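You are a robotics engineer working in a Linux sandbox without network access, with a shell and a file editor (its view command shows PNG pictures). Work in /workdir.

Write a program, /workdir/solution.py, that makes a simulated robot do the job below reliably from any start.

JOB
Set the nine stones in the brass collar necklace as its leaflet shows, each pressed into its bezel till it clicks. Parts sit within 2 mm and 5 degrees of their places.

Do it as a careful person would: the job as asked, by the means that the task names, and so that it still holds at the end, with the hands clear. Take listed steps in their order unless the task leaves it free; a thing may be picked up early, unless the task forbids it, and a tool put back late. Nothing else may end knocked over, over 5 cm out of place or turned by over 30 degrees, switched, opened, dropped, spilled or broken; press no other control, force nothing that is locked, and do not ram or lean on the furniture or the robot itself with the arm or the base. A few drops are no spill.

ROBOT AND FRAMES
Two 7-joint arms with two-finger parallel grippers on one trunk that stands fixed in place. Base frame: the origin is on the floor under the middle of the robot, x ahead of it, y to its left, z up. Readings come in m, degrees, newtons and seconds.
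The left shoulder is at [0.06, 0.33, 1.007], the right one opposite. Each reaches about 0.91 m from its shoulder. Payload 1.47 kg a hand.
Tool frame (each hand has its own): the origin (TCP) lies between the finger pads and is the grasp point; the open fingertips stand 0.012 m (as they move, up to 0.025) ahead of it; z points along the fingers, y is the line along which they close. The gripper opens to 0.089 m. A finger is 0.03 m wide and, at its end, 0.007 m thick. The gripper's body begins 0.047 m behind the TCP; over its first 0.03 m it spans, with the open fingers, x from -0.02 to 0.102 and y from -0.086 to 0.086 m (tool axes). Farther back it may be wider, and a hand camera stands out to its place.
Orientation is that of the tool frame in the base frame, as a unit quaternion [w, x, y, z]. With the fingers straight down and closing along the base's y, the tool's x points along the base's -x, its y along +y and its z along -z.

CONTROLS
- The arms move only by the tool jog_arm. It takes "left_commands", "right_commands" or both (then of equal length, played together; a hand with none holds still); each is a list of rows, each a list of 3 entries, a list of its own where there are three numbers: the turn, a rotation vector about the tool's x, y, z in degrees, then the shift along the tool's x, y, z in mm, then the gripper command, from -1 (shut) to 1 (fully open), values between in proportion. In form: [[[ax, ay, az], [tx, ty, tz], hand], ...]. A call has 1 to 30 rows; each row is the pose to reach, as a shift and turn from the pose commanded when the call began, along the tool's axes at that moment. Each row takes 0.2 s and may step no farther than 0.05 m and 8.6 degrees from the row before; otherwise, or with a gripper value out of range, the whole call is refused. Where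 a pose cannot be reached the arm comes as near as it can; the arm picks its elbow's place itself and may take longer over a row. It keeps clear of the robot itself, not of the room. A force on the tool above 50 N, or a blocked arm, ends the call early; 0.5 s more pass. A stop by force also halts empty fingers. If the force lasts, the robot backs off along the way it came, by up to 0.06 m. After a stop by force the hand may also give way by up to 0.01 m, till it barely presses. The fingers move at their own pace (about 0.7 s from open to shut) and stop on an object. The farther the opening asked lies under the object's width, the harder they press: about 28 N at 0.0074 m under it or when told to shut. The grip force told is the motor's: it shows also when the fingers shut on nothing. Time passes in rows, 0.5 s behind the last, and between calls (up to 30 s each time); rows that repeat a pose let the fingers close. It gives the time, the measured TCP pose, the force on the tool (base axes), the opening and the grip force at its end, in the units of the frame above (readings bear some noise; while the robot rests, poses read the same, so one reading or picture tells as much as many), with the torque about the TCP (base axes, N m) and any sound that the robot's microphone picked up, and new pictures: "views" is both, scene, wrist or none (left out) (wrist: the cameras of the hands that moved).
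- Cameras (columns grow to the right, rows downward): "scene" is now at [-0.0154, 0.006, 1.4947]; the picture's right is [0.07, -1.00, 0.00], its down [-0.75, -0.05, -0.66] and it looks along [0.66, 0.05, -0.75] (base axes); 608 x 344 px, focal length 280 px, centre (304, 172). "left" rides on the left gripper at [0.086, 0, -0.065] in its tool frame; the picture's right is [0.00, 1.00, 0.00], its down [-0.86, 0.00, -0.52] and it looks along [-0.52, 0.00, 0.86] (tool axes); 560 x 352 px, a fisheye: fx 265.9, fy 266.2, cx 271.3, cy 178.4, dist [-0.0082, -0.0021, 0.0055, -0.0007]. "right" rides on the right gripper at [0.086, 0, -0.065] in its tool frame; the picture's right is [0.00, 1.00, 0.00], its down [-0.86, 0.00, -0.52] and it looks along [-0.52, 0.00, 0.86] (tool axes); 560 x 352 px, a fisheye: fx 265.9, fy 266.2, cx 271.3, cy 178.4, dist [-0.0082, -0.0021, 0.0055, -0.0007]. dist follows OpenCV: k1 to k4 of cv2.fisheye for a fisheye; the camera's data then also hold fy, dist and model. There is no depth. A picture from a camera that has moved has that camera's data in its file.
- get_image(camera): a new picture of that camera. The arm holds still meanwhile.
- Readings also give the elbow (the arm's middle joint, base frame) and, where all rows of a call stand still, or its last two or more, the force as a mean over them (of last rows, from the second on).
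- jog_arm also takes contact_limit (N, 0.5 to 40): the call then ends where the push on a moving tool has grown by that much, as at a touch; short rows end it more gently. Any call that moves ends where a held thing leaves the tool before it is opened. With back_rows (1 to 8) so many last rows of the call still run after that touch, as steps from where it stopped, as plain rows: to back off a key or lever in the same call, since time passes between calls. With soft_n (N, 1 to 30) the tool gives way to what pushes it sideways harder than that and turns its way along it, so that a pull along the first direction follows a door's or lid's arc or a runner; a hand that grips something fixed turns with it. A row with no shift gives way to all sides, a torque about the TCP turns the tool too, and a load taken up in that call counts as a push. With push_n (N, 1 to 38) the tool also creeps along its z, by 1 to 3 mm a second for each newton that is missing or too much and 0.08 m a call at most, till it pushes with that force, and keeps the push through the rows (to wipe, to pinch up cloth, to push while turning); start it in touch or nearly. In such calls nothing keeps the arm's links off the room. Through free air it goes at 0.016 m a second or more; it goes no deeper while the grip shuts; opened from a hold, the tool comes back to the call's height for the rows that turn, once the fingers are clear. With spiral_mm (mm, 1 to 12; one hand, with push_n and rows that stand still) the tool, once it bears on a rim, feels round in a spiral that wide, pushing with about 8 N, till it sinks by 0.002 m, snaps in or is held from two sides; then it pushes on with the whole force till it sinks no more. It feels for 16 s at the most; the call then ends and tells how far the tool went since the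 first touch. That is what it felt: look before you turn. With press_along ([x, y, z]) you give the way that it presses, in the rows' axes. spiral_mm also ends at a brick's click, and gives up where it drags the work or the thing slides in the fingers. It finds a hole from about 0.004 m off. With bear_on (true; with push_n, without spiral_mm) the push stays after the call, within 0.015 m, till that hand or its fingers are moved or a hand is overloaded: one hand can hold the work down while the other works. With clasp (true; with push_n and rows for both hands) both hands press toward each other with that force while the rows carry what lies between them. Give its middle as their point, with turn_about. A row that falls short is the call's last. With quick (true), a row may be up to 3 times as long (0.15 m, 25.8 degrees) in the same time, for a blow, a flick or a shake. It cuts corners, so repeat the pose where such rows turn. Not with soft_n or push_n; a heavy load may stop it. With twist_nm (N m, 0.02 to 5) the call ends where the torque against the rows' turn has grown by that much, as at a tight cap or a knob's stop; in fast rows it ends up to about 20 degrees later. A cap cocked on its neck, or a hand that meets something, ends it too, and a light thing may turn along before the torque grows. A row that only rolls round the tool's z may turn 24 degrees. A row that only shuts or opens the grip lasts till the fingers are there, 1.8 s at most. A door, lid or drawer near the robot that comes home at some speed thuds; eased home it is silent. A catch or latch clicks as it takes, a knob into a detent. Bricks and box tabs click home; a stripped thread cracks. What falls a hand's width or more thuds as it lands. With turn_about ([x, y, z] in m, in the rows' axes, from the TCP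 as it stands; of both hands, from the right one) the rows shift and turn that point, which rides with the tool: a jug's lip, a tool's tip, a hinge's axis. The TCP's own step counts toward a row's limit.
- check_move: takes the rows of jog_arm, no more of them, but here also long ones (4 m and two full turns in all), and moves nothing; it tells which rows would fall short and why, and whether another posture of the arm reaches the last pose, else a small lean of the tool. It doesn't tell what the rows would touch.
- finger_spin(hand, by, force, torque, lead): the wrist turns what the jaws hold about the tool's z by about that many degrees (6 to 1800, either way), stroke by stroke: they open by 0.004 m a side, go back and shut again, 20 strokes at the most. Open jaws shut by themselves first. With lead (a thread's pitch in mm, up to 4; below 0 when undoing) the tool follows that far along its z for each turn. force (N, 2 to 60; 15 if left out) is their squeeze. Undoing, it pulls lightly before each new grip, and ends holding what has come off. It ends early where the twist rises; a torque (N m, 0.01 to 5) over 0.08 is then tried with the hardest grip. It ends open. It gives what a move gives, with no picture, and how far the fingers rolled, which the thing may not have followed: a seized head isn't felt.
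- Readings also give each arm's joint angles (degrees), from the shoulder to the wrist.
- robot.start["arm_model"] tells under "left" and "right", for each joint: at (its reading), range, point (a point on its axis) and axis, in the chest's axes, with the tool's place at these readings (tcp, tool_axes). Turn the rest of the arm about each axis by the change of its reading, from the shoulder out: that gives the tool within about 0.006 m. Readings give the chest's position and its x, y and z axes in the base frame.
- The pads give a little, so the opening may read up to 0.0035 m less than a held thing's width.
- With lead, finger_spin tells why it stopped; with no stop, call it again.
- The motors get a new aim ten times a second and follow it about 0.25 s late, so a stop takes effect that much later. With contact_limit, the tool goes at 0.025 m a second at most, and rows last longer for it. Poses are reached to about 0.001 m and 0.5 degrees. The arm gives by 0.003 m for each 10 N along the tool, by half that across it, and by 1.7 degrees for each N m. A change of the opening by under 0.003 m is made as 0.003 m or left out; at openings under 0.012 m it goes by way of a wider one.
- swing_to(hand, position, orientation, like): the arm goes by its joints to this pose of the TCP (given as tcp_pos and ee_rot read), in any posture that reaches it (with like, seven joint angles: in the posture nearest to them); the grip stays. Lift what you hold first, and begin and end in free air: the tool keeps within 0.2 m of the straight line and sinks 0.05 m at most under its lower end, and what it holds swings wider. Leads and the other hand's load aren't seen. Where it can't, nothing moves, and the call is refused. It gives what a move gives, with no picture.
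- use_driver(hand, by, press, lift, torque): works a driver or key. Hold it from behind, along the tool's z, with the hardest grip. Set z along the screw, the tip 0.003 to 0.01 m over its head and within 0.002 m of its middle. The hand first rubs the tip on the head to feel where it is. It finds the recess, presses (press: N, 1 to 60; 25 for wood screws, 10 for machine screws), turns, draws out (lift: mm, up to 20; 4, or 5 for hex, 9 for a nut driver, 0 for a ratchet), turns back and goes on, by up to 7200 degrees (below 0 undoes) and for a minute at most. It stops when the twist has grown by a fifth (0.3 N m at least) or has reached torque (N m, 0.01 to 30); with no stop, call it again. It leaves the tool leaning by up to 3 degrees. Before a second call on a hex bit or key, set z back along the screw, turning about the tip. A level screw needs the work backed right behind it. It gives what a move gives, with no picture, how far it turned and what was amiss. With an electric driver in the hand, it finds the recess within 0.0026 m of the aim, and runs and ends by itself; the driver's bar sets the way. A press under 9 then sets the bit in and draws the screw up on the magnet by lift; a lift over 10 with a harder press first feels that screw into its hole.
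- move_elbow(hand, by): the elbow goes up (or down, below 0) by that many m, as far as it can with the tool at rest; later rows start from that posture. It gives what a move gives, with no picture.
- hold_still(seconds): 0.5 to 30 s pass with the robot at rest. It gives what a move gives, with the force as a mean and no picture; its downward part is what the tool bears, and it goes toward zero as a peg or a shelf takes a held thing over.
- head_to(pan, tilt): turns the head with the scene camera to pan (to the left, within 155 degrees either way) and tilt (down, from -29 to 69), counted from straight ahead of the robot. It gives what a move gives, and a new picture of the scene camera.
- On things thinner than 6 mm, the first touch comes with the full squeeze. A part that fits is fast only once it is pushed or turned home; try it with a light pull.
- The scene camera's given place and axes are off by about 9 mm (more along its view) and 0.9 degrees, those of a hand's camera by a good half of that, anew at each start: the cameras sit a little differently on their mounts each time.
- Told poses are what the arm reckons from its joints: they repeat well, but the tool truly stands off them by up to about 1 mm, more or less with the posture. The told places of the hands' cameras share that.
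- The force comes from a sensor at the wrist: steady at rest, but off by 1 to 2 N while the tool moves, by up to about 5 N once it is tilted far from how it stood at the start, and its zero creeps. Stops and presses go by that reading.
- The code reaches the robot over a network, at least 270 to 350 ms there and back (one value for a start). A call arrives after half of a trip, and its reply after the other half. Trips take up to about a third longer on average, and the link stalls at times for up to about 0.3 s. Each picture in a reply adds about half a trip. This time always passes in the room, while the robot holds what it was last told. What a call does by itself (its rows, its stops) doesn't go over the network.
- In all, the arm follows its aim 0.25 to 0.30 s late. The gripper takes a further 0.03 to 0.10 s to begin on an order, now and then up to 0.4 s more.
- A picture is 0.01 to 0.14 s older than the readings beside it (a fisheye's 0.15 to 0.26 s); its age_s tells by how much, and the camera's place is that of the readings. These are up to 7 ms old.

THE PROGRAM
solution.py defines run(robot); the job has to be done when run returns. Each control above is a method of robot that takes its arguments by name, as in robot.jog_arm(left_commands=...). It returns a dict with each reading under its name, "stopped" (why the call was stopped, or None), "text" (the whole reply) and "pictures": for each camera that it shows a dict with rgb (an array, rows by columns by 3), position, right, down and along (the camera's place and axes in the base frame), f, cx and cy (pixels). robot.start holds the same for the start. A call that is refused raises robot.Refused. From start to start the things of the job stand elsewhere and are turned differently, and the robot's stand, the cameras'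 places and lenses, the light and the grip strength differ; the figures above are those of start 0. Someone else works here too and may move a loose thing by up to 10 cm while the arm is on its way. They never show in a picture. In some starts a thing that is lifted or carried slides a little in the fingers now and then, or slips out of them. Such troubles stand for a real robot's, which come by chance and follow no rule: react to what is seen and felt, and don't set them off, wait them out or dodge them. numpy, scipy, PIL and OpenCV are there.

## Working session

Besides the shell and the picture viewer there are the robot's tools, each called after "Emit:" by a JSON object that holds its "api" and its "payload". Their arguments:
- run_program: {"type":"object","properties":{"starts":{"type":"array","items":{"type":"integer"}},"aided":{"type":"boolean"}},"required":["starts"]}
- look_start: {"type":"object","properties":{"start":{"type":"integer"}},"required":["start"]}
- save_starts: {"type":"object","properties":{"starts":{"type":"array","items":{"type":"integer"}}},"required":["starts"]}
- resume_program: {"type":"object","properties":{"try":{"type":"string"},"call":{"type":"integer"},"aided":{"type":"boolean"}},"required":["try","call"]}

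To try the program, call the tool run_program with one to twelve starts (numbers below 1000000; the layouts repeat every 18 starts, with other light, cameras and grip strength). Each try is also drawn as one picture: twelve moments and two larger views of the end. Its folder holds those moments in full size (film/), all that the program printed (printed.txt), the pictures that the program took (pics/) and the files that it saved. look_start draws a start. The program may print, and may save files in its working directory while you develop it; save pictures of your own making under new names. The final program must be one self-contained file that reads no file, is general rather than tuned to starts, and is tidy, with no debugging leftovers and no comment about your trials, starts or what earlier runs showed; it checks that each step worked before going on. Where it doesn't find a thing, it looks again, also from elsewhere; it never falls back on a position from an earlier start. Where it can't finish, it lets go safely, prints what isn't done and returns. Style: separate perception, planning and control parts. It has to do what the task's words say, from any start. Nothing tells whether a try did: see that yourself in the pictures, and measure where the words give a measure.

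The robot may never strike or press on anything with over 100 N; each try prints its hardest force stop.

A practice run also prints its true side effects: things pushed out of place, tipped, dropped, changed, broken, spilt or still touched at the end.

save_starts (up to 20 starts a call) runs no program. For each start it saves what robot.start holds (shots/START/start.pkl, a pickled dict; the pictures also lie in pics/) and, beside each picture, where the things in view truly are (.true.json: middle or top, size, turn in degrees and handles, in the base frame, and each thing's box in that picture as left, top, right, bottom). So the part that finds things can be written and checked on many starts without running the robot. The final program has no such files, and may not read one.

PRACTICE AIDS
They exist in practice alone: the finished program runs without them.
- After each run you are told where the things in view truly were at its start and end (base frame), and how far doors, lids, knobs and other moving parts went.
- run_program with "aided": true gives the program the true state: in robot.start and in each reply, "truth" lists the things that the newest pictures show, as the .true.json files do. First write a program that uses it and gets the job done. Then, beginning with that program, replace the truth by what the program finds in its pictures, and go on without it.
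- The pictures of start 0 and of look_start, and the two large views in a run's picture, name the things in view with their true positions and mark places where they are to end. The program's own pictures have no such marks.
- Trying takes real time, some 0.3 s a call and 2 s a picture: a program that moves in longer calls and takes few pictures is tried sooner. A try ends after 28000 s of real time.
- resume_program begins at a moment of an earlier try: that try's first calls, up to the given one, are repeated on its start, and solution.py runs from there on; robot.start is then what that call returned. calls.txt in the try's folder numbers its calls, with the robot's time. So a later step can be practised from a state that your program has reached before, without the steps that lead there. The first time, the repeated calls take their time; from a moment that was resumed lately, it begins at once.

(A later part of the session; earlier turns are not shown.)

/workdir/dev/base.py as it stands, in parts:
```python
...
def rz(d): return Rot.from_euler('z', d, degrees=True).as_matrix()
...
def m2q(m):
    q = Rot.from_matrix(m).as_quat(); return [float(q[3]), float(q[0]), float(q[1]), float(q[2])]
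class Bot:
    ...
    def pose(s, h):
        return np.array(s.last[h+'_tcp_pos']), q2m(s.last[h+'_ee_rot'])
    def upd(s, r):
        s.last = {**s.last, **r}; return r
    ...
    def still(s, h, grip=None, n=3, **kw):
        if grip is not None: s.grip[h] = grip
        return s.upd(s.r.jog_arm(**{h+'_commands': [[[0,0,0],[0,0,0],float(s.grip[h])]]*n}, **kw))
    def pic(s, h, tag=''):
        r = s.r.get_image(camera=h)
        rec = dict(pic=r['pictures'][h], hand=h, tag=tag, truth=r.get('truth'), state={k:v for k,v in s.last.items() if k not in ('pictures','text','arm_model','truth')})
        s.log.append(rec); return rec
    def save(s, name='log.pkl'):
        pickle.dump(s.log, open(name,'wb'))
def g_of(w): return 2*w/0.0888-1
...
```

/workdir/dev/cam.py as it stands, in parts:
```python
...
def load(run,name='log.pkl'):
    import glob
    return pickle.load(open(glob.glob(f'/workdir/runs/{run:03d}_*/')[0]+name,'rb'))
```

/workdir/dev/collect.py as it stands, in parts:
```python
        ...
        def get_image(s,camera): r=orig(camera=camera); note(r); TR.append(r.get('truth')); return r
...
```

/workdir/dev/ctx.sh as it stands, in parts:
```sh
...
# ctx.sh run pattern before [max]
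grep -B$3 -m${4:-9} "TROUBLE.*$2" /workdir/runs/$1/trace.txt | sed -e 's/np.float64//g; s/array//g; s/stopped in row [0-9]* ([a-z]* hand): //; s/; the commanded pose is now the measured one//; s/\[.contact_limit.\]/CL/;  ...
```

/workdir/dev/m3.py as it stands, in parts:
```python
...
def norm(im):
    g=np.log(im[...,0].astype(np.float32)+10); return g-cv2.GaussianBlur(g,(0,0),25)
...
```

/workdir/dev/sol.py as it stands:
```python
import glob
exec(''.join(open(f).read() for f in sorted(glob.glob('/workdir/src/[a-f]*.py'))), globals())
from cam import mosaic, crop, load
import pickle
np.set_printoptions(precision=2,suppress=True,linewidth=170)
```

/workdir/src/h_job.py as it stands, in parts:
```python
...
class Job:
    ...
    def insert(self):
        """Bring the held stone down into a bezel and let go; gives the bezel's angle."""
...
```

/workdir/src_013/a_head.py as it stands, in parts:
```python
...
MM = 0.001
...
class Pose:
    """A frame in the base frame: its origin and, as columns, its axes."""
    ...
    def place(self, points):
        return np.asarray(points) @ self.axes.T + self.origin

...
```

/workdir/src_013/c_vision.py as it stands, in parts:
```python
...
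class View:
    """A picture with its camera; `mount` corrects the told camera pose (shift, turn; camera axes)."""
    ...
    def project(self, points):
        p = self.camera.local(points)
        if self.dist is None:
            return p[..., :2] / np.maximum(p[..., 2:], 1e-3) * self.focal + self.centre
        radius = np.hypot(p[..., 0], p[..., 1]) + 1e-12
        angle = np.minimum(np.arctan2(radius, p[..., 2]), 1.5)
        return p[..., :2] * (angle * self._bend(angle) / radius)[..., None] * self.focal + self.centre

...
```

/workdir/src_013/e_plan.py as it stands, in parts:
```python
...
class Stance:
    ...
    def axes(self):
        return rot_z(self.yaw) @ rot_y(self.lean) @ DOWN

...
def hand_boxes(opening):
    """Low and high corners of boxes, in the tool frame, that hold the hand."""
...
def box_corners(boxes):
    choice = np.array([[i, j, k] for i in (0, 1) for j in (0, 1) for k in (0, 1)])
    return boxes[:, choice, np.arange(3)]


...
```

```bash
cd /workdir; grep -h "locate pic" runs/01[357]_start*/trace.txt | sed -e 's/np.float64//g; s/  */ /g' | awk '{print}' | python3 -c "
import sys,re,ast
for l in sys.stdin:
    m=re.search(r'locate pic \d+ (\[.*\]) TRUE (.*)',l)
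    t=ast.literal_eval(m.group(2))
    if t and t[2]>4 and t[0][2]<0.77: print(t, m.group(1))
" | sort | uniq | cut -c1-200 | head -70
```

```text
([0.347, 0.291, 0.75], -97.0, 21) [(17, 0.77), (22, 0.86), (22, 0.86), (26, 0.83), (38, 0.7)]
([0.392, 0.121, 0.751], 141.0, 25) [(24, 0.86), (24, 0.86), (24, 0.85), (24, 0.86), (44, 0.48)]
([0.392, 0.121, 0.751], 141.0, 25) [(24, 0.89), (24, 0.89), (24, 0.89), (24, 0.88), (47, 0.53)]
([0.395, 0.122, 0.751], -17.0, 28) [(25, 0.78), (27, 0.84), (27, 0.88), (27, 0.88), (42, 0.46)]
([0.395, 0.122, 0.751], -17.0, 28) [(26, 0.92), (27, 0.92), (27, 0.92), (27, 0.92), (31, 0.55)]
([0.435, -0.224, 0.75], -94.0, 21) [(17, 0.73), (20, 0.75), (21, 0.74), (18, 0.75), (59, 0.49)]
([0.435, -0.224, 0.75], -94.0, 21) [(18, 0.73), (21, 0.76), (23, 0.74), (20, 0.76), (61, 0.47)]
([0.444, 0.231, 0.751], 35.0, 24) [(22, 0.78), (22, 0.79), (23, 0.77), (22, 0.78), (44, 0.52)]
([0.476, 0.237, 0.751], -44.0, 16) [(15, 0.68), (17, 0.75), (18, 0.76), (18, 0.76), (46, 0.49)]
([0.476, 0.237, 0.751], -44.0, 16) [(16, 0.78), (16, 0.78), (16, 0.78), (16, 0.78), (35, 0.46)]
([0.484, -0.095, 0.752], 111.0, 35) [(34, 0.83), (34, 0.85), (34, 0.85), (34, 0.83), (34, 0.84)]
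([0.493, -0.216, 0.75], -85.0, 24) [(26, 0.71), (26, 0.71), (25, 0.7), (26, 0.71), (85, 0.46)]
([0.493, 0.367, 0.751], -137.0, 22) [(23, 0.78), (23, 0.79), (23, 0.79), (23, 0.79), (23, 0.79)]
([0.497, -0.298, 0.751], 153.0, 25) [(25, 0.65), (28, 0.65), (39, 0.46), (29, 0.62), (30, 0.63)]
([0.497, -0.298, 0.751], 153.0, 25) [(25, 0.75), (25, 0.75), (25, 0.75), (25, 0.75), (92, 0.47)]
([0.508, -0.215, 0.751], 1.0, 18) [(12, 0.57), (24, 0.57), (24, 0.55), (23, 0.56), (66, 0.46)]
([0.517, -0.309, 0.752], -105.0, 32) [(19, 0.61), (31, 0.93), (31, 0.92), (31, 0.92), (32, 0.92)]
([0.517, 0.202, 0.75], -44.0, 19) [(17, 0.74), (17, 0.74), (18, 0.75), (18, 0.75), (58, 0.38)]
([0.517, 0.202, 0.75], -48.0, 19) [(17, 0.75), (18, 0.76), (18, 0.76), (18, 0.75), (39, 0.44)]
([0.52, 0.074, 0.747], -70.0, 160) [(18, 0.45), (24, 0.5), (23, 0.5), (24, 0.49), (60, 0.42)]
([0.52, 0.074, 0.747], -70.0, 160) [(19, 0.48), (24, 0.52), (24, 0.52), (24, 0.52), (60, 0.41)]
([0.52, 0.074, 0.747], -70.0, 160) [(19, 0.52), (24, 0.54), (24, 0.54), (24, 0.53), (59, 0.43)]
([0.52, 0.074, 0.747], -70.0, 160) [(20, 0.48), (25, 0.48), (24, 0.5), (24, 0.5), (60, 0.44)]
([0.52, 0.074, 0.747], -70.0, 160) [(22, 0.52), (23, 0.53), (23, 0.53), (23, 0.53), (60, 0.44)]
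([0.52, 0.074, 0.747], -70.0, 160) [(22, 0.53), (23, 0.53), (23, 0.53), (23, 0.53), (58, 0.42)]
([0.52, 0.074, 0.747], -70.0, 160) [(7, 0.41), (25, 0.54), (25, 0.54), (25, 0.54), (31, 0.45)]
([0.52, 0.074, 0.747], -70.0, 160) [(8, 0.38), (25, 0.5), (25, 0.5), (25, 0.5), (60, 0.43)]
([0.525, -0.131, 0.747], -17.0, 159) [(19, 0.59), (19, 0.59), (20, 0.6), (19, 0.59), (69, 0.45)]
([0.525, -0.131, 0.747], -17.0, 159) [(19, 0.62), (20, 0.62), (20, 0.62), (22, 0.62), (66, 0.41)]
([0.525, -0.131, 0.747], -17.0, 159) [(20, 0.62), (20, 0.62), (22, 0.63), (22, 0.64), (110, 0.43)]
([0.537, 0.346, 0.751], -102.0, 19) [(13, 0.65), (19, 0.82), (19, 0.82), (19, 0.82), (39, 0.52)]
([0.537, 0.346, 0.751], -102.0, 19) [(9, 0.62), (20, 0.74), (18, 0.75), (27, 0.65), (35, 0.54)]
([0.538, 0.147, 0.75], -71.0, 21) [(16, 0.53), (26, 0.7), (31, 0.44), (33, 0.53), (55, 0.56)]
([0.544, 0.238, 0.75], 168.0, 22) [(21, 0.84), (21, 0.84), (21, 0.84), (21, 0.84), (42, 0.49)]
([0.544, 0.238, 0.75], 168.0, 22) [(22, 0.84), (22, 0.84), (22, 0.84), (22, 0.84), (42, 0.48)]
([0.546, 0.243, 0.751], -110.0, 26) [(24, 0.75), (24, 0.76), (24, 0.75), (25, 0.76), (49, 0.34)]
([0.546, 0.243, 0.751], -110.0, 26) [(26, 0.79), (26, 0.79), (26, 0.79), (26, 0.79), (61, 0.52)]
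([0.56, -0.246, 0.754], 114.0, 163) [(18, 0.82), (19, 0.83), (19, 0.83), (19, 0.83), (54, 0.55)]
([0.597, 0.249, 0.753], -56.0, 23) [(25, 0.79), (25, 0.79), (25, 0.79), (92, 0.42)]
([0.599, 0.209, 0.752], -17.0, 31) [(14, 0.48), (33, 0.73), (33, 0.72), (33, 0.72), (33, 0.73)]
([0.599, 0.209, 0.752], -17.0, 31) [(19, 0.52), (30, 0.76), (30, 0.76), (30, 0.76), (30, 0.72)]
([0.602, 0.226, 0.752], 95.0, 32) [(30, 0.9), (30, 0.92), (30, 0.92), (30, 0.91), (30, 0.91)]
([0.604, 0.154, 0.751], -60.0, 24) [(22, 0.94), (23, 0.94), (23, 0.94), (22, 0.94), (33, 0.02)]
([0.608, -0.365, 0.747], -21.0, 159) [(18, 0.78), (18, 0.78), (19, 0.78), (18, 0.78), (67, 0.51)]
([0.608, -0.365, 0.747], -21.0, 159) [(19, 0.74), (20, 0.74), (21, 0.73), (20, 0.74), (44, 0.58)]
([0.612, 0.24, 0.751], 95.0, 21) [(21, 0.77), (21, 0.78), (21, 0.78), (21, 0.78), (73, 0.53)]
([0.612, 0.24, 0.751], 95.0, 21) [(21, 0.78), (21, 0.79), (21, 0.79), (21, 0.78), (110, 0.51)]
([0.612, 0.344, 0.751], -12.0, 23) [(22, 0.75), (23, 0.75), (22, 0.75), (22, 0.75), (73, 0.52)]
([0.612, 0.364, 0.751], -122.0, 25) [(23, 0.78), (26, 0.45), (23, 0.33), (26, 0.36), (86, 0.54)]
([0.612, 0.364, 0.751], -122.0, 25) [(24, 0.77), (23, 0.32), (28, 0.39), (22, 0.3), (24, 0.76)]
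([0.617, -0.174, 0.752], -165.0, 32) [(29, 0.81), (29, 0.82), (29, 0.82), (29, 0.83), (47, 0.51)]
([0.617, -0.174, 0.752], -165.0, 32) [(29, 0.82), (29, 0.82), (29, 0.83), (29, 0.83), (44, 0.53)]
([0.622, -0.195, 0.75], 96.0, 20) [(18, 0.9), (19, 0.91), (19, 0.91), (19, 0.9), (53, 0.45)]
([0.625, 0.184, 0.751], 78.0, 23) [(10, 0.52), (27, 0.7), (25, 0.71), (25, 0.71), (50, 0.51)]
([0.625, 0.184, 0.751], 78.0, 23) [(15, 0.54), (27, 0.72), (26, 0.73), (27, 0.74), (49, 0.48)]
([0.634, 0.443, 0.75], -21.0, 21) [(4, 0.66), (13, 0.71), (9, 0.66), (14, 0.77), (53, 0.42)]
([0.653, 0.222, 0.751], -28.0, 19) [(17, 0.72), (17, 0.72), (17, 0.72), (17, 0.72), (69, 0.48)]
([0.656, 0.156, 0.751], -119.0, 25) [(14, 0.61), (16, 0.62), (15, 0.61), (15, 0.63), (93, 0.57)]
([0.662, -0.339, 0.75], -75.0, 24) [(13, 0.62), (15, 0.61), (15, 0.62), (30, 0.58), (33, 0.59)]
([0.664, 0.219, 0.75], 19.0, 21) [(21, 0.73), (23, 0.77), (22, 0.78), (23, 0.77), (39, 0.52)]
([0.665, -0.355, 0.75], 78.0, 25) [(28, 0.73), (29, 0.73), (29, 0.73), (28, 0.72), (49, 0.46)]
([0.669, 0.311, 0.751], 177.0, 17) [(10, 0.55), (22, 0.69), (19, 0.67), (5, 0.52), (43, 0.43)]
([0.669, 0.311, 0.751], 177.0, 17) [(13, 0.62), (25, 0.59), (23, 0.64), (19, 0.64), (46, 0.47)]
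([0.677, 0.243, 0.751], 159.0, 21) [(15, 0.65), (19, 0.76), (20, 0.75), (20, 0.75), (93, 0.5)]
([0.691, -0.062, 0.749], -164.0, 90) [(1, 0.4), (23, 0.42), (22, 0.42), (22, 0.38), (91, 0.84)]
([0.691, -0.062, 0.749], -164.0, 90) [(17, 0.44), (33, 0.51), (31, 0.5), (34, 0.51), (90, 0.73)]
([0.691, -0.062, 0.749], -164.0, 90) [(19, 0.39), (29, 0.39), (19, 0.4), (91, 0.6)]
([0.691, -0.062, 0.749], -164.0, 90) [(21, 0.51), (31, 0.52), (36, 0.49), (21, 0.44), (91, 0.75)]
([0.691, -0.062, 0.749], -164.0, 90) [(22, 0.46), (29, 0.51), (30, 0.52), (29, 0.47), (87, 0.59)]
([0.691, -0.062, 0.749], -164.0, 90) [(24, 0.38), (25, 0.38), (24, 0.38), (90, 0.84)]
```

```bash
cd /workdir; ls start0/pics; python3 - <<'EOF'
import sys; sys.path.insert(0,'dev')
from sol import *
import json
from PIL import Image
ims=[]
for s in (0,3,9,14):
    st=pickle.load(open(f'shots/{s}/start.pkl','rb'))
    v=View(st['pictures']['scene'])
    im=cv2.resize(np.array(st['pictures']['scene']['rgb']).astype(np.uint8),None,fx=4,fy=4,interpolation=cv2.INTER_CUBIC)
    for side in ('left','right'):
        w,x,y,z=st[side+'_ee_rot']; T=Pose(np.array(st[side+'_tcp_pos']),Rotation.from_quat([x,y,z,w]).as_matrix())
        C=T.place(box_corners(hand_boxes(0.0888)[:4]))
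        im2=im.copy()
        for c in C:
            p=(v.project(c)*4+1.5).astype(int)
            for i in range(8):
                for b in (1,2,4):
                    if i&b==0: cv2.line(im2,tuple(map(int,p[i])),tuple(map(int,p[i|b])),(255,0,0),1)
        c=(v.project(T.place([0,0,-0.08]))*4).astype(int)
        pad=np.pad(im2,((400,400),(400,400),(0,0)))
        ims.append(pad[c[1]+200:c[1]+600,c[0]+200:c[0]+600])
Image.fromarray(np.vstack([np.hstack(ims[:4]),np.hstack(ims[4:])])).save('/tmp/hand.png')
EOF
```

```text
000_left.json
000_left.png
000_right.json
000_right.png
000_scene.json
000_scene.png
```

View /tmp/hand.png

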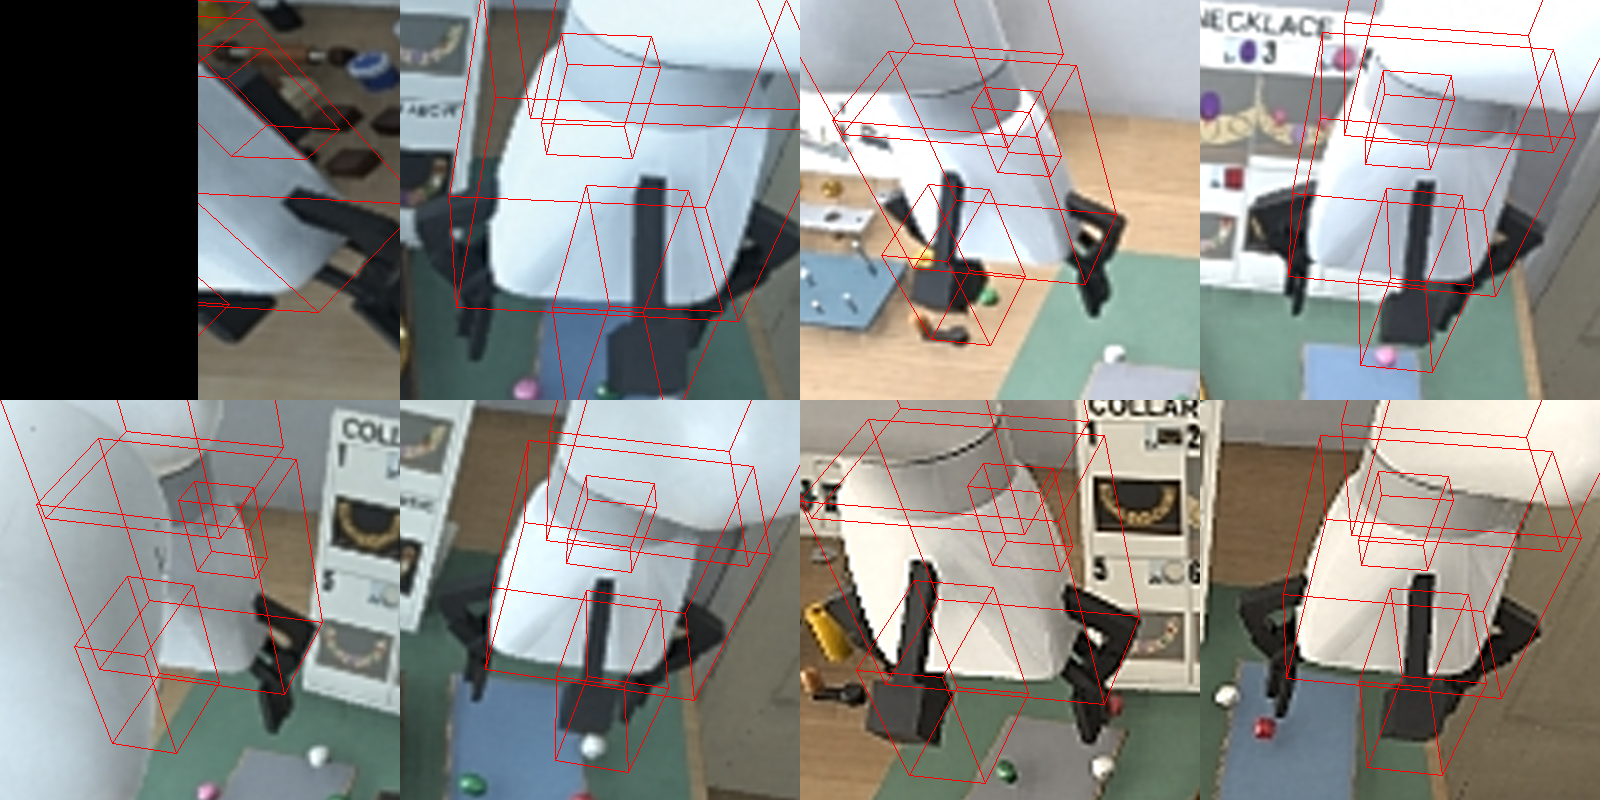

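```bash
cd /workdir; ls -t dev | head -70; grep -l "arm_model" dev/*.py; sed -n 168,215p runs/017_start14/trace.txt | sed -e 's/np.float64//g; s/  */ /g' | cut -c1-230
```

```text
trace.py
ed.py
q11.py
q10.py
q9.py
q8.py
q7.py
q6.py
q5.py
ctx.sh
data.py
q4.py
q3.py
q2.py
v
q1.py
p9.py
p7.py
p8.py
p6.py
p5.py
cases.pkl
cases.py
p4.pkl
p4.py
p3.py
p2.py
p1.py
t3.py
collect.py
m7.py
t2.py
sol.py
m6.py
m5.py
e2.py
e0.py
e1.py
t1.py
m4.py
m3.py
m2.npy
m2.py
m1.py
cam.py
base.py
dev/base.py
[228 461] = examine Stone(green P([575. 105. 778.8] y57.0 t92.6) flat=False low 769.6)
[228 461] = plan Carry(5.8 left S([571.8 100. 773.3] y57.0 l-6.0) -> S([587.8 110.4 783.6] y-165.0 l54.0) pad)
[228 461] > pick (Stone(green P([575. 105. 778.8] y57.0 t92.6) flat=False low 769.6), Carry(5.8 left S([571.8 100. 773.3] y57.0 l-6.0) -> S([587.8 110.4 783.6] y-165.0 l54.0) pad))
[229 464] opening 36.8 -> 36.9 S([470.7 110.7 811. ] y119.8 l0.4)
[230 466] move_elbow l [-2. 11. 30.] -> [-2. 11. 30.] 
[231 467] swing_to l [-2. 11. 30.] -> [24. 10. 4.] 
[234 472] check pic 54 (array([-0.5, -0.2, 0. ]), (3.1)) [0.76, 0.76]
[236 479] opening 0.0 -> 26.8 S([571.7 99.4 773.5] y56.8 l-5.7)
[237 480] = pick True
[237 480] > lay_down ()
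[239 486] collar P([571.8 84.9 771.6] y-199.9 t0.1) 140 moved [-0. -0.1 -0.4] 0.02
[241 492] jog l ['contact_limit'] [568.6 105.8 798. ] F [0.7, 0.3, -0.6] op 0.0264 ['stopped in row 10 (left hand): touch']
[242 494] jog l ['contact_limit'] [568.5 105.8 798. ] F [0.8, 0.2, -0.8] op 0.0264 ['stopped in row 4 (left hand): touch']
[242 494] touch_down [-0.5 -0.5 -0.2]
[243 495] opening 36.4 -> 35.9 S([588.1 110.9 783.3] y-165.0 l54.1)
[244 497] > examine (green, [580.7 109. 781. ])
[245 499] opening 88.8 -> 88.3 S([587.6 110.8 807.7] y-165.0 l54.1)
[250 508] off l S([601.8 148.1 816.8] y-120.3 l0.2) want S([635.5 13.9 815. ] y-120.0 l0.0) [9.2, 79.1, 72.5, 25.6, 110.2, -92.2, -86.7]
[251 510] off l S([601.8 148.1 816.8] y-120.3 l0.2) want S([635.5 13.9 815. ] y-120.0 l0.0) [9.2, 79.1, 72.5, 25.6, 110.2, -92.2, -86.7]
[251 510] !! TROUBLE the left arm fell short
[251 510] > overview (0)
[252 512] move_elbow l [ 9. 79. 72.] -> [ 9. 79. 72.] 
[253 513] swing_to l [ 9. 79. 72.] -> [ 9. 79. 72.] 
[254 518] off l S([585. 312. 916.9] y139.7 l12.3) want S([576.2 427.4 979.4] y70.0 l20.0) [-39.6, 77.2, 105.4, 81.2, 99.7, -94.5, -175.7]
[255 520] off l S([585.1 311.8 916.8] y139.8 l12.3) want S([576.2 427.4 979.4] y70.0 l20.0) [-39.6, 77.1, 105.3, 81.2, 99.7, -94.5, -175.6]
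[255 520] !! TROUBLE the left arm fell short
[255 520] > overview (0)
[256 521] off l S([580. 313.4 916.8] y139.3 l12.3) want S([360. 470. 970.] y75.0 l0.0) [-40.8, 77.2, 105.6, 83.1, 100.1, -94.4, -175.3]
[257 523] off l S([580.1 313.5 916.8] y139.3 l12.3) want S([360. 470. 970.] y75.0 l0.0) [-40.7, 77.2, 105.6, 83.0, 100.1, -94.4, -175.3]
[257 523] !! TROUBLE the left arm fell short
[259 526] move_elbow l [-40. 76. 106.] -> [-40. 76. 106.] 
[260 535] swing_to l [-40. 76. 106.] -> [140. -75. -75.] 
[261 536] off l S([577.6 311.2 929.4] y139.0 l12.4) want S([576.2 427.4 979.4] y70.0 l20.0) [139.5, -75.2, -74.6, 82.1, 102.1, -94.6, -175.7]
[262 538] off l S([577.6 311.3 929.3] y139.0 l12.4) want S([576.2 427.4 979.4] y70.0 l20.0) [139.5, -75.2, -74.6, 82.1, 102.1, -94.6, -175.7]
[262 538] !! TROUBLE the left arm fell short
[262 538] > overview (0)
[263 539] move_elbow l [140. -75. -75.] -> [140. -75. -75.] 
[264 544] swing_to l [140. -75. -75.] -> [-1. 3. 0.] 
[272 554] = overview ()
[272 554] collar P([570.8 85.1 771.9] y-199.9 t0.0) 187 moved [-1. 0.2 -0.1] 0.00
[272 554] seen (red[729. 327. 752.]0.58, green[572. 106. 780.]0.41, white[639. 313. 752.]0.39, green[775. 646. 752.]0.38, green[782. 593. 752.]0.36, green[623. 407. 752.]0.28, white[408. 511. 752.]0.20)
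[272 554] > examine (green, [572.2 105.7 779.9])
[272 554] opening 88.8 -> 88.3 S([470. 165.7 972.1] y30.0 l10.0)
[278 566] collar P([571.5 85.2 771.7] y-199.9 t0.1) 149 moved [ 0.7 0.1 -0.3] -0.04
[278 566] seen (green[572. 107. 780.]0.43)
[278 566] locate pic 64 [(22, 0.68), (20, 0.67), (20, 0.66), (21, 0.66), (40, 0.55), (161, 0.7), (161, 0.7)] TRUE ([0.573, 0.106, 0.777], 28.0, 159)
[278 566] = examine Stone(green P([572.4 106.2 777.7] y26.0 t160.6) flat=False low 769.9)
[278 566] = plan Carry(7.1 left S([576.8 108.5 774.1] y-154.0 l-12.0) -> S([582.6 113.4 782.4] y-120.0 l54.0) pad)
```

```bash
cd /workdir; cat dev/base.py | head -90; cat dev/data.py; head -30 dev/e2.py; head -40 dev/q11.py; head -5 runs/017_start14/calls.txt | cut -c1-400
```

```text
import numpy as np, cv2, pickle
from scipy.spatial.transform import Rotation as Rot
DOWN = np.diag([-1., 1., -1.])
def rz(d): return Rot.from_euler('z', d, degrees=True).as_matrix()
def ry(d): return Rot.from_euler('y', d, degrees=True).as_matrix()
def rx(d): return Rot.from_euler('x', d, degrees=True).as_matrix()
def q2m(q): return Rot.from_quat([q[1], q[2], q[3], q[0]]).as_matrix()
def m2q(m):
    q = Rot.from_matrix(m).as_quat(); return [float(q[3]), float(q[0]), float(q[1]), float(q[2])]
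class Bot:
    def __init__(s, robot):
        s.r = robot; s.last = robot.start; s.grip = {h: min(1., 2*robot.start[h+'_opening']/0.0888-1) for h in ('left','right')}; s.n = 0; s.log=[]
    def pose(s, h):
        return np.array(s.last[h+'_tcp_pos']), q2m(s.last[h+'_ee_rot'])
    def upd(s, r):
        s.last = {**s.last, **r}; return r
    def rows(s, h, p, R, step=0.04, ang=8., grip=None):
        p0, R0 = s.pose(h)
        d = R0.T @ (np.array(p)-p0); w = Rot.from_matrix(R0.T @ R).as_rotvec(degrees=True)
        n = int(max(1, np.ceil(np.linalg.norm(d)/step), np.ceil(np.linalg.norm(w)/ang)))
        g = s.grip[h] if grip is None else grip
        return [[(w*k/n).tolist(), (d*1000*k/n).tolist(), float(g)] for k in range(1, n+1)]
    def go(s, h, p, R, step=0.04, ang=8., grip=None, hold=1, **kw):
        if grip is not None: s.grip[h] = grip
        while True:
            rows = s.rows(h, p, R, step, ang)
            if len(rows)+hold <= 30: break
            r = s.upd(s.r.jog_arm(**{h+'_commands': rows[:28]}))
            if r['stopped']: print('STOP', r['stopped']); return r
        r = s.upd(s.r.jog_arm(**{h+'_commands': rows+[rows[-1]]*hold}, **kw))
        if r['stopped']: print('STOP', r['stopped'])
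        return r
    def still(s, h, grip=None, n=3, **kw):
        if grip is not None: s.grip[h] = grip
        return s.upd(s.r.jog_arm(**{h+'_commands': [[[0,0,0],[0,0,0],float(s.grip[h])]]*n}, **kw))
    def pic(s, h, tag=''):
        r = s.r.get_image(camera=h)
        rec = dict(pic=r['pictures'][h], hand=h, tag=tag, truth=r.get('truth'), state={k:v for k,v in s.last.items() if k not in ('pictures','text','arm_model','truth')})
        s.log.append(rec); return rec
    def save(s, name='log.pkl'):
        pickle.dump(s.log, open(name,'wb'))
def g_of(w): return 2*w/0.0888-1
def aim(target, R, dist):
    """tcp position so that the camera looks at target from dist"""
    return np.array(target) - R @ np.array([-0.5176,0,0.8556])*dist - R @ np.array([0.086,0,-0.065])
def yaw_of(R): return np.degrees(np.arctan2(-R[0,1], R[1,1]))
def turn(b, h, p, yaw, tilt=0., **kw):
    """go to p with world yaw, taking the way round that joint 7 allows"""
    sh = np.array([0.06, 0.33 if h=='left' else -0.33]); sg = 1 if h=='left' else -1
    p0, R0 = b.pose(h); y0 = yaw_of(R0)
    az = lambda q: np.degrees(np.arctan2(q[1]-sh[1], q[0]-sh[0]))
    j7 = b.last[h+'_joint angles'][6]
    dy = (yaw-y0+180)%360-180
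    j = j7+sg*(dy-(az(p)-az(p0)))
    if j>175: dy -= sg*360
    if j<-175: dy += sg*360
    n = int(np.ceil(abs(dy)/120))
    for k in range(1,n):
        b.go(h, p0+(np.array(p)-p0)*k/n, rz(y0+dy*k/n)@ry(tilt)@DOWN, hold=0)
    return b.go(h, p, rz(yaw)@ry(tilt)@DOWN, **kw)
import pickle,glob,numpy as np
def sets():
    for d in sorted(glob.glob('/workdir/runs/00[78]_*')):
        if '007_start14' in d: continue
        L=pickle.load(open(d+'/log.pkl','rb')); L['name']=d.split('_')[-1]; yield L
def stones_in(s): return [t for t in s['truth'] or [] if t['name'].endswith('stone')]
def colour_of(t): return t['name'].split()[1]
def view_of(L,s,G):
    v=G['View'](s['pic'],L['cal'][s['side']]); tool=G['Pose'](*s['tool'])
    return v.without(tool.place(G['box_corners'](G['hand_boxes'](s['opening'])[4:])))
def world_of(L,G):
    lt=[t for s in L['shots'] for t in (s['truth'] or []) if 'leaflet' in t['name']][0]
    lp=G['Pose'](np.array(lt['centre'][:2]+[0.74]),G['rot_z'](lt['yaw']+90)); lp=lp.shifted(lp.axes[:,0]*-0.095)
    v=view_of(L,[s for s in L['shots'] if s['tag']=='cal'][0],G)
    c=G['fit_collar'](v,G['search_collar'](v,.772),(14,8,4,2,2))[0]
    return c,lp,G['find_mat'](G['View'](L['scene']))
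def run(robot):
    b=Bot(robot); h='left'; b.grip[h]=-1; brief(b,h,'start')
    for f in (10,20,26,32,38):
        b.still(h,n=8,push_n=f,bear_on=True); brief(b,h,'push%d'%f)
    b.pic(h,'pressed')
    for k in range(4):
        b.upd(robot.jog_arm(left_commands=[[[0,0,0],[0,0,0.6],-1],[[0,0,0],[0,0,1.2],-1],[[0,0,0],[0,0,1.2],-1],[[0,0,0],[0,0,1.2],-1]])); brief(b,h,'push')
    b.pic(h,'pressed')
    p,R=b.pose(h); b.go(h,p+[0,0,0.0],R); brief(b,h,'x')
    b.still(h,g_of(0.04),n=4); brief(b,h,'open'); p,R=b.pose(h); b.go(h,p+[0,0,0.03],R); b.pic(h,'after'); brief(b,h)
    b.save()
from sol import *
import re,sys
rows=[]
for d in sorted(sum([glob.glob('/workdir/runs/%s_start*'%a) for a in sys.argv[1:]],[])):
    L=pickle.load(open(d+'/log.pkl','rb')); T=open(d+'/trace.txt').read().split('\n')
    for i,l in enumerate(T):
        if '= line_up (S' not in l: continue
        k=int(re.search(r'check pic (\d+)',T[i-1]).group(1))
        e=L[k]; name,o,ax,seen=e['check']
        if not KIND[name].symmetry: continue
        def tr(e,o): return min([t for t in e['truth'] if t['name'].endswith('stone')],key=lambda t:np.linalg.norm(o-t['centre']))['yaw']
        p=[x for x in L[:k] if 'check' in x][-1]
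        st=stance_of(Pose(*e['tool'])); sp=stance_of(Pose(*p['tool']))
        rows.append([['purple','green','red'].index(name),wrap(sp.yaw-tr(p,p['check'][1]),90),wrap(st.yaw-tr(e,o),90),wrap(Pose(*(seen or (o,ax))).yaw-tr(e,o),90),st.lean,abs(wrap(st.yaw-Pose(o,ax).yaw,180))>45])
rows=np.array(rows)
for i,n in enumerate(['purple','green','red']):
    r=rows[rows[:,0]==i][:,1:]; print(n,len(r),'tool-truth before, after grip, check: rms',np.sqrt((r**2).mean(0))[:3],'max',abs(r).max(0)[:3])
    print('  ',' '.join('(%.1f %.1f %.1f l%.0f%s)'%(x[0],x[1],x[2],x[3],'L' if x[4] else '') for x in r if abs(x[1])>1.8))
1 3.0 s jog_arm
2 6.3 s jog_arm
3 7.8 s head_to
4 10.9 s move_elbow
5 14.1 s jog_arm
```

```bash
cd /workdir; cat dev/base.py - > solution.py <<'EOF'
def run(robot):
    b=Bot(robot); h='right'; out=[]
    r=robot.head_to(pan=0,tilt=40); pic=r['pictures']['scene']; c=np.array(pic['position']); a=np.array(pic['along'])
    for d,roll in ((0.40,0),(0.40,180),(0.40,90)):
        y=a; z=np.array([0,1.,0]); z=z-y*(y@z); z/=np.linalg.norm(z); R=np.c_[np.cross(y,z),y,z]@rz(roll)
        p=c+a*d+z*0.08
        try: b.upd(robot.swing_to(hand=h,position=p.tolist(),orientation=m2q(R)))
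        except robot.Refused as e: print(e); continue
        b.still(h,g_of(0.024),n=5)
        out.append((robot.get_image(camera='scene')['pictures']['scene'],b.pose(h)))
    pickle.dump(out,open('side.pkl','wb'))
EOF
```

```text
(no output)
```

Emit:
{"api": "run_program", "payload": {"starts": [14], "aided": true}}

```text
start 14: the program ran to its end; ended at 21 s after 10 calls; force stops 0; side effects: none; picture: runs/018_start14/film.png
truly, at the start (base frame, m): brass collar on its setting block middle [0.585, 0.123, 0.758], turned 160.0 degrees; square red stone middle [0.731, 0.328, 0.747], turned -3.0 degrees; round white stone middle [0.709, -0.086, 0.751], turned 70.0 degrees; oval green stone middle [0.525, -0.131, 0.747], turned -17.0 degrees; round pink stone middle [0.526, 0.408, 0.753], turned -28.0 degrees; large purple stone middle [0.521, 0.322, 0.753], turned -65.0 degrees; round pink stone middle [0.531, -0.194, 0.747], turned 111.0 degrees; oval green stone middle [0.622, 0.408, 0.753], turned 140.0 degrees; round white stone middle [0.639, 0.312, 0.753], turned -76.0 degrees; square red stone middle [0.667, -0.123, 0.753], turned 83.0 degrees; blue stone board middle [0.66, -0.151, 0.743], turned -97.0 degrees; grey stone board middle [0.6, 0.376, 0.743], turned -93.0 degrees
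truly, at the end (base frame, m): brass collar on its setting block middle [0.585, 0.123, 0.758], turned 160.0 degrees; square red stone middle [0.731, 0.328, 0.747], turned -3.0 degrees; round white stone middle [0.709, -0.086, 0.751], turned 70.0 degrees; oval green stone middle [0.525, -0.131, 0.747], turned -17.0 degrees; round pink stone middle [0.526, 0.408, 0.753], turned -28.0 degrees; large purple stone middle [0.521, 0.322, 0.753], turned -65.0 degrees; round pink stone middle [0.531, -0.194, 0.747], turned 111.0 degrees; oval green stone middle [0.622, 0.408, 0.753], turned 140.0 degrees; round white stone middle [0.639, 0.312, 0.753], turned -76.0 degrees; square red stone middle [0.667, -0.123, 0.753], turned 83.0 degrees; grey stone board middle [0.6, 0.376, 0.743], turned -93.0 degrees
```

```bash
cd /workdir; cat runs/018_start14/printed.txt; python3 - <<'EOF'
import sys; sys.path.insert(0,'dev')
from sol import *
from PIL import Image
ims=[]
for pic,(p,R) in pickle.load(open('runs/018_start14/side.pkl','rb')):
    v=View(pic); T=Pose(p,R)
    z,x=np.meshgrid(np.arange(-330,50,0.4),np.arange(-120,120,0.4))
    side=abs(R[:,1]@v.camera.axes[:,2])>0.8
    P=np.stack([x,0*x,z] if side else [0*x,x,z],-1)*MM
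    px=v.project(T.place(P.reshape(-1,3))).reshape(x.shape+(2,)).astype(np.float32)
    im=cv2.remap(np.array(pic['rgb']).astype(np.uint8),px[...,0],px[...,1],cv2.INTER_CUBIC)
    for b in hand_boxes(0.024)/MM:
        k=0 if side else 1
        cv2.rectangle(im,(int((b[0,2]+330)/.4),int((b[0,k]+120)/.4)),(int((b[1,2]+330)/.4),int((b[1,k]+120)/.4)),(255,0,0),1)
    ims.append(im)
Image.fromarray(np.vstack(ims)).save('/tmp/hand.png')
EOF
```

```text
(no output)
```

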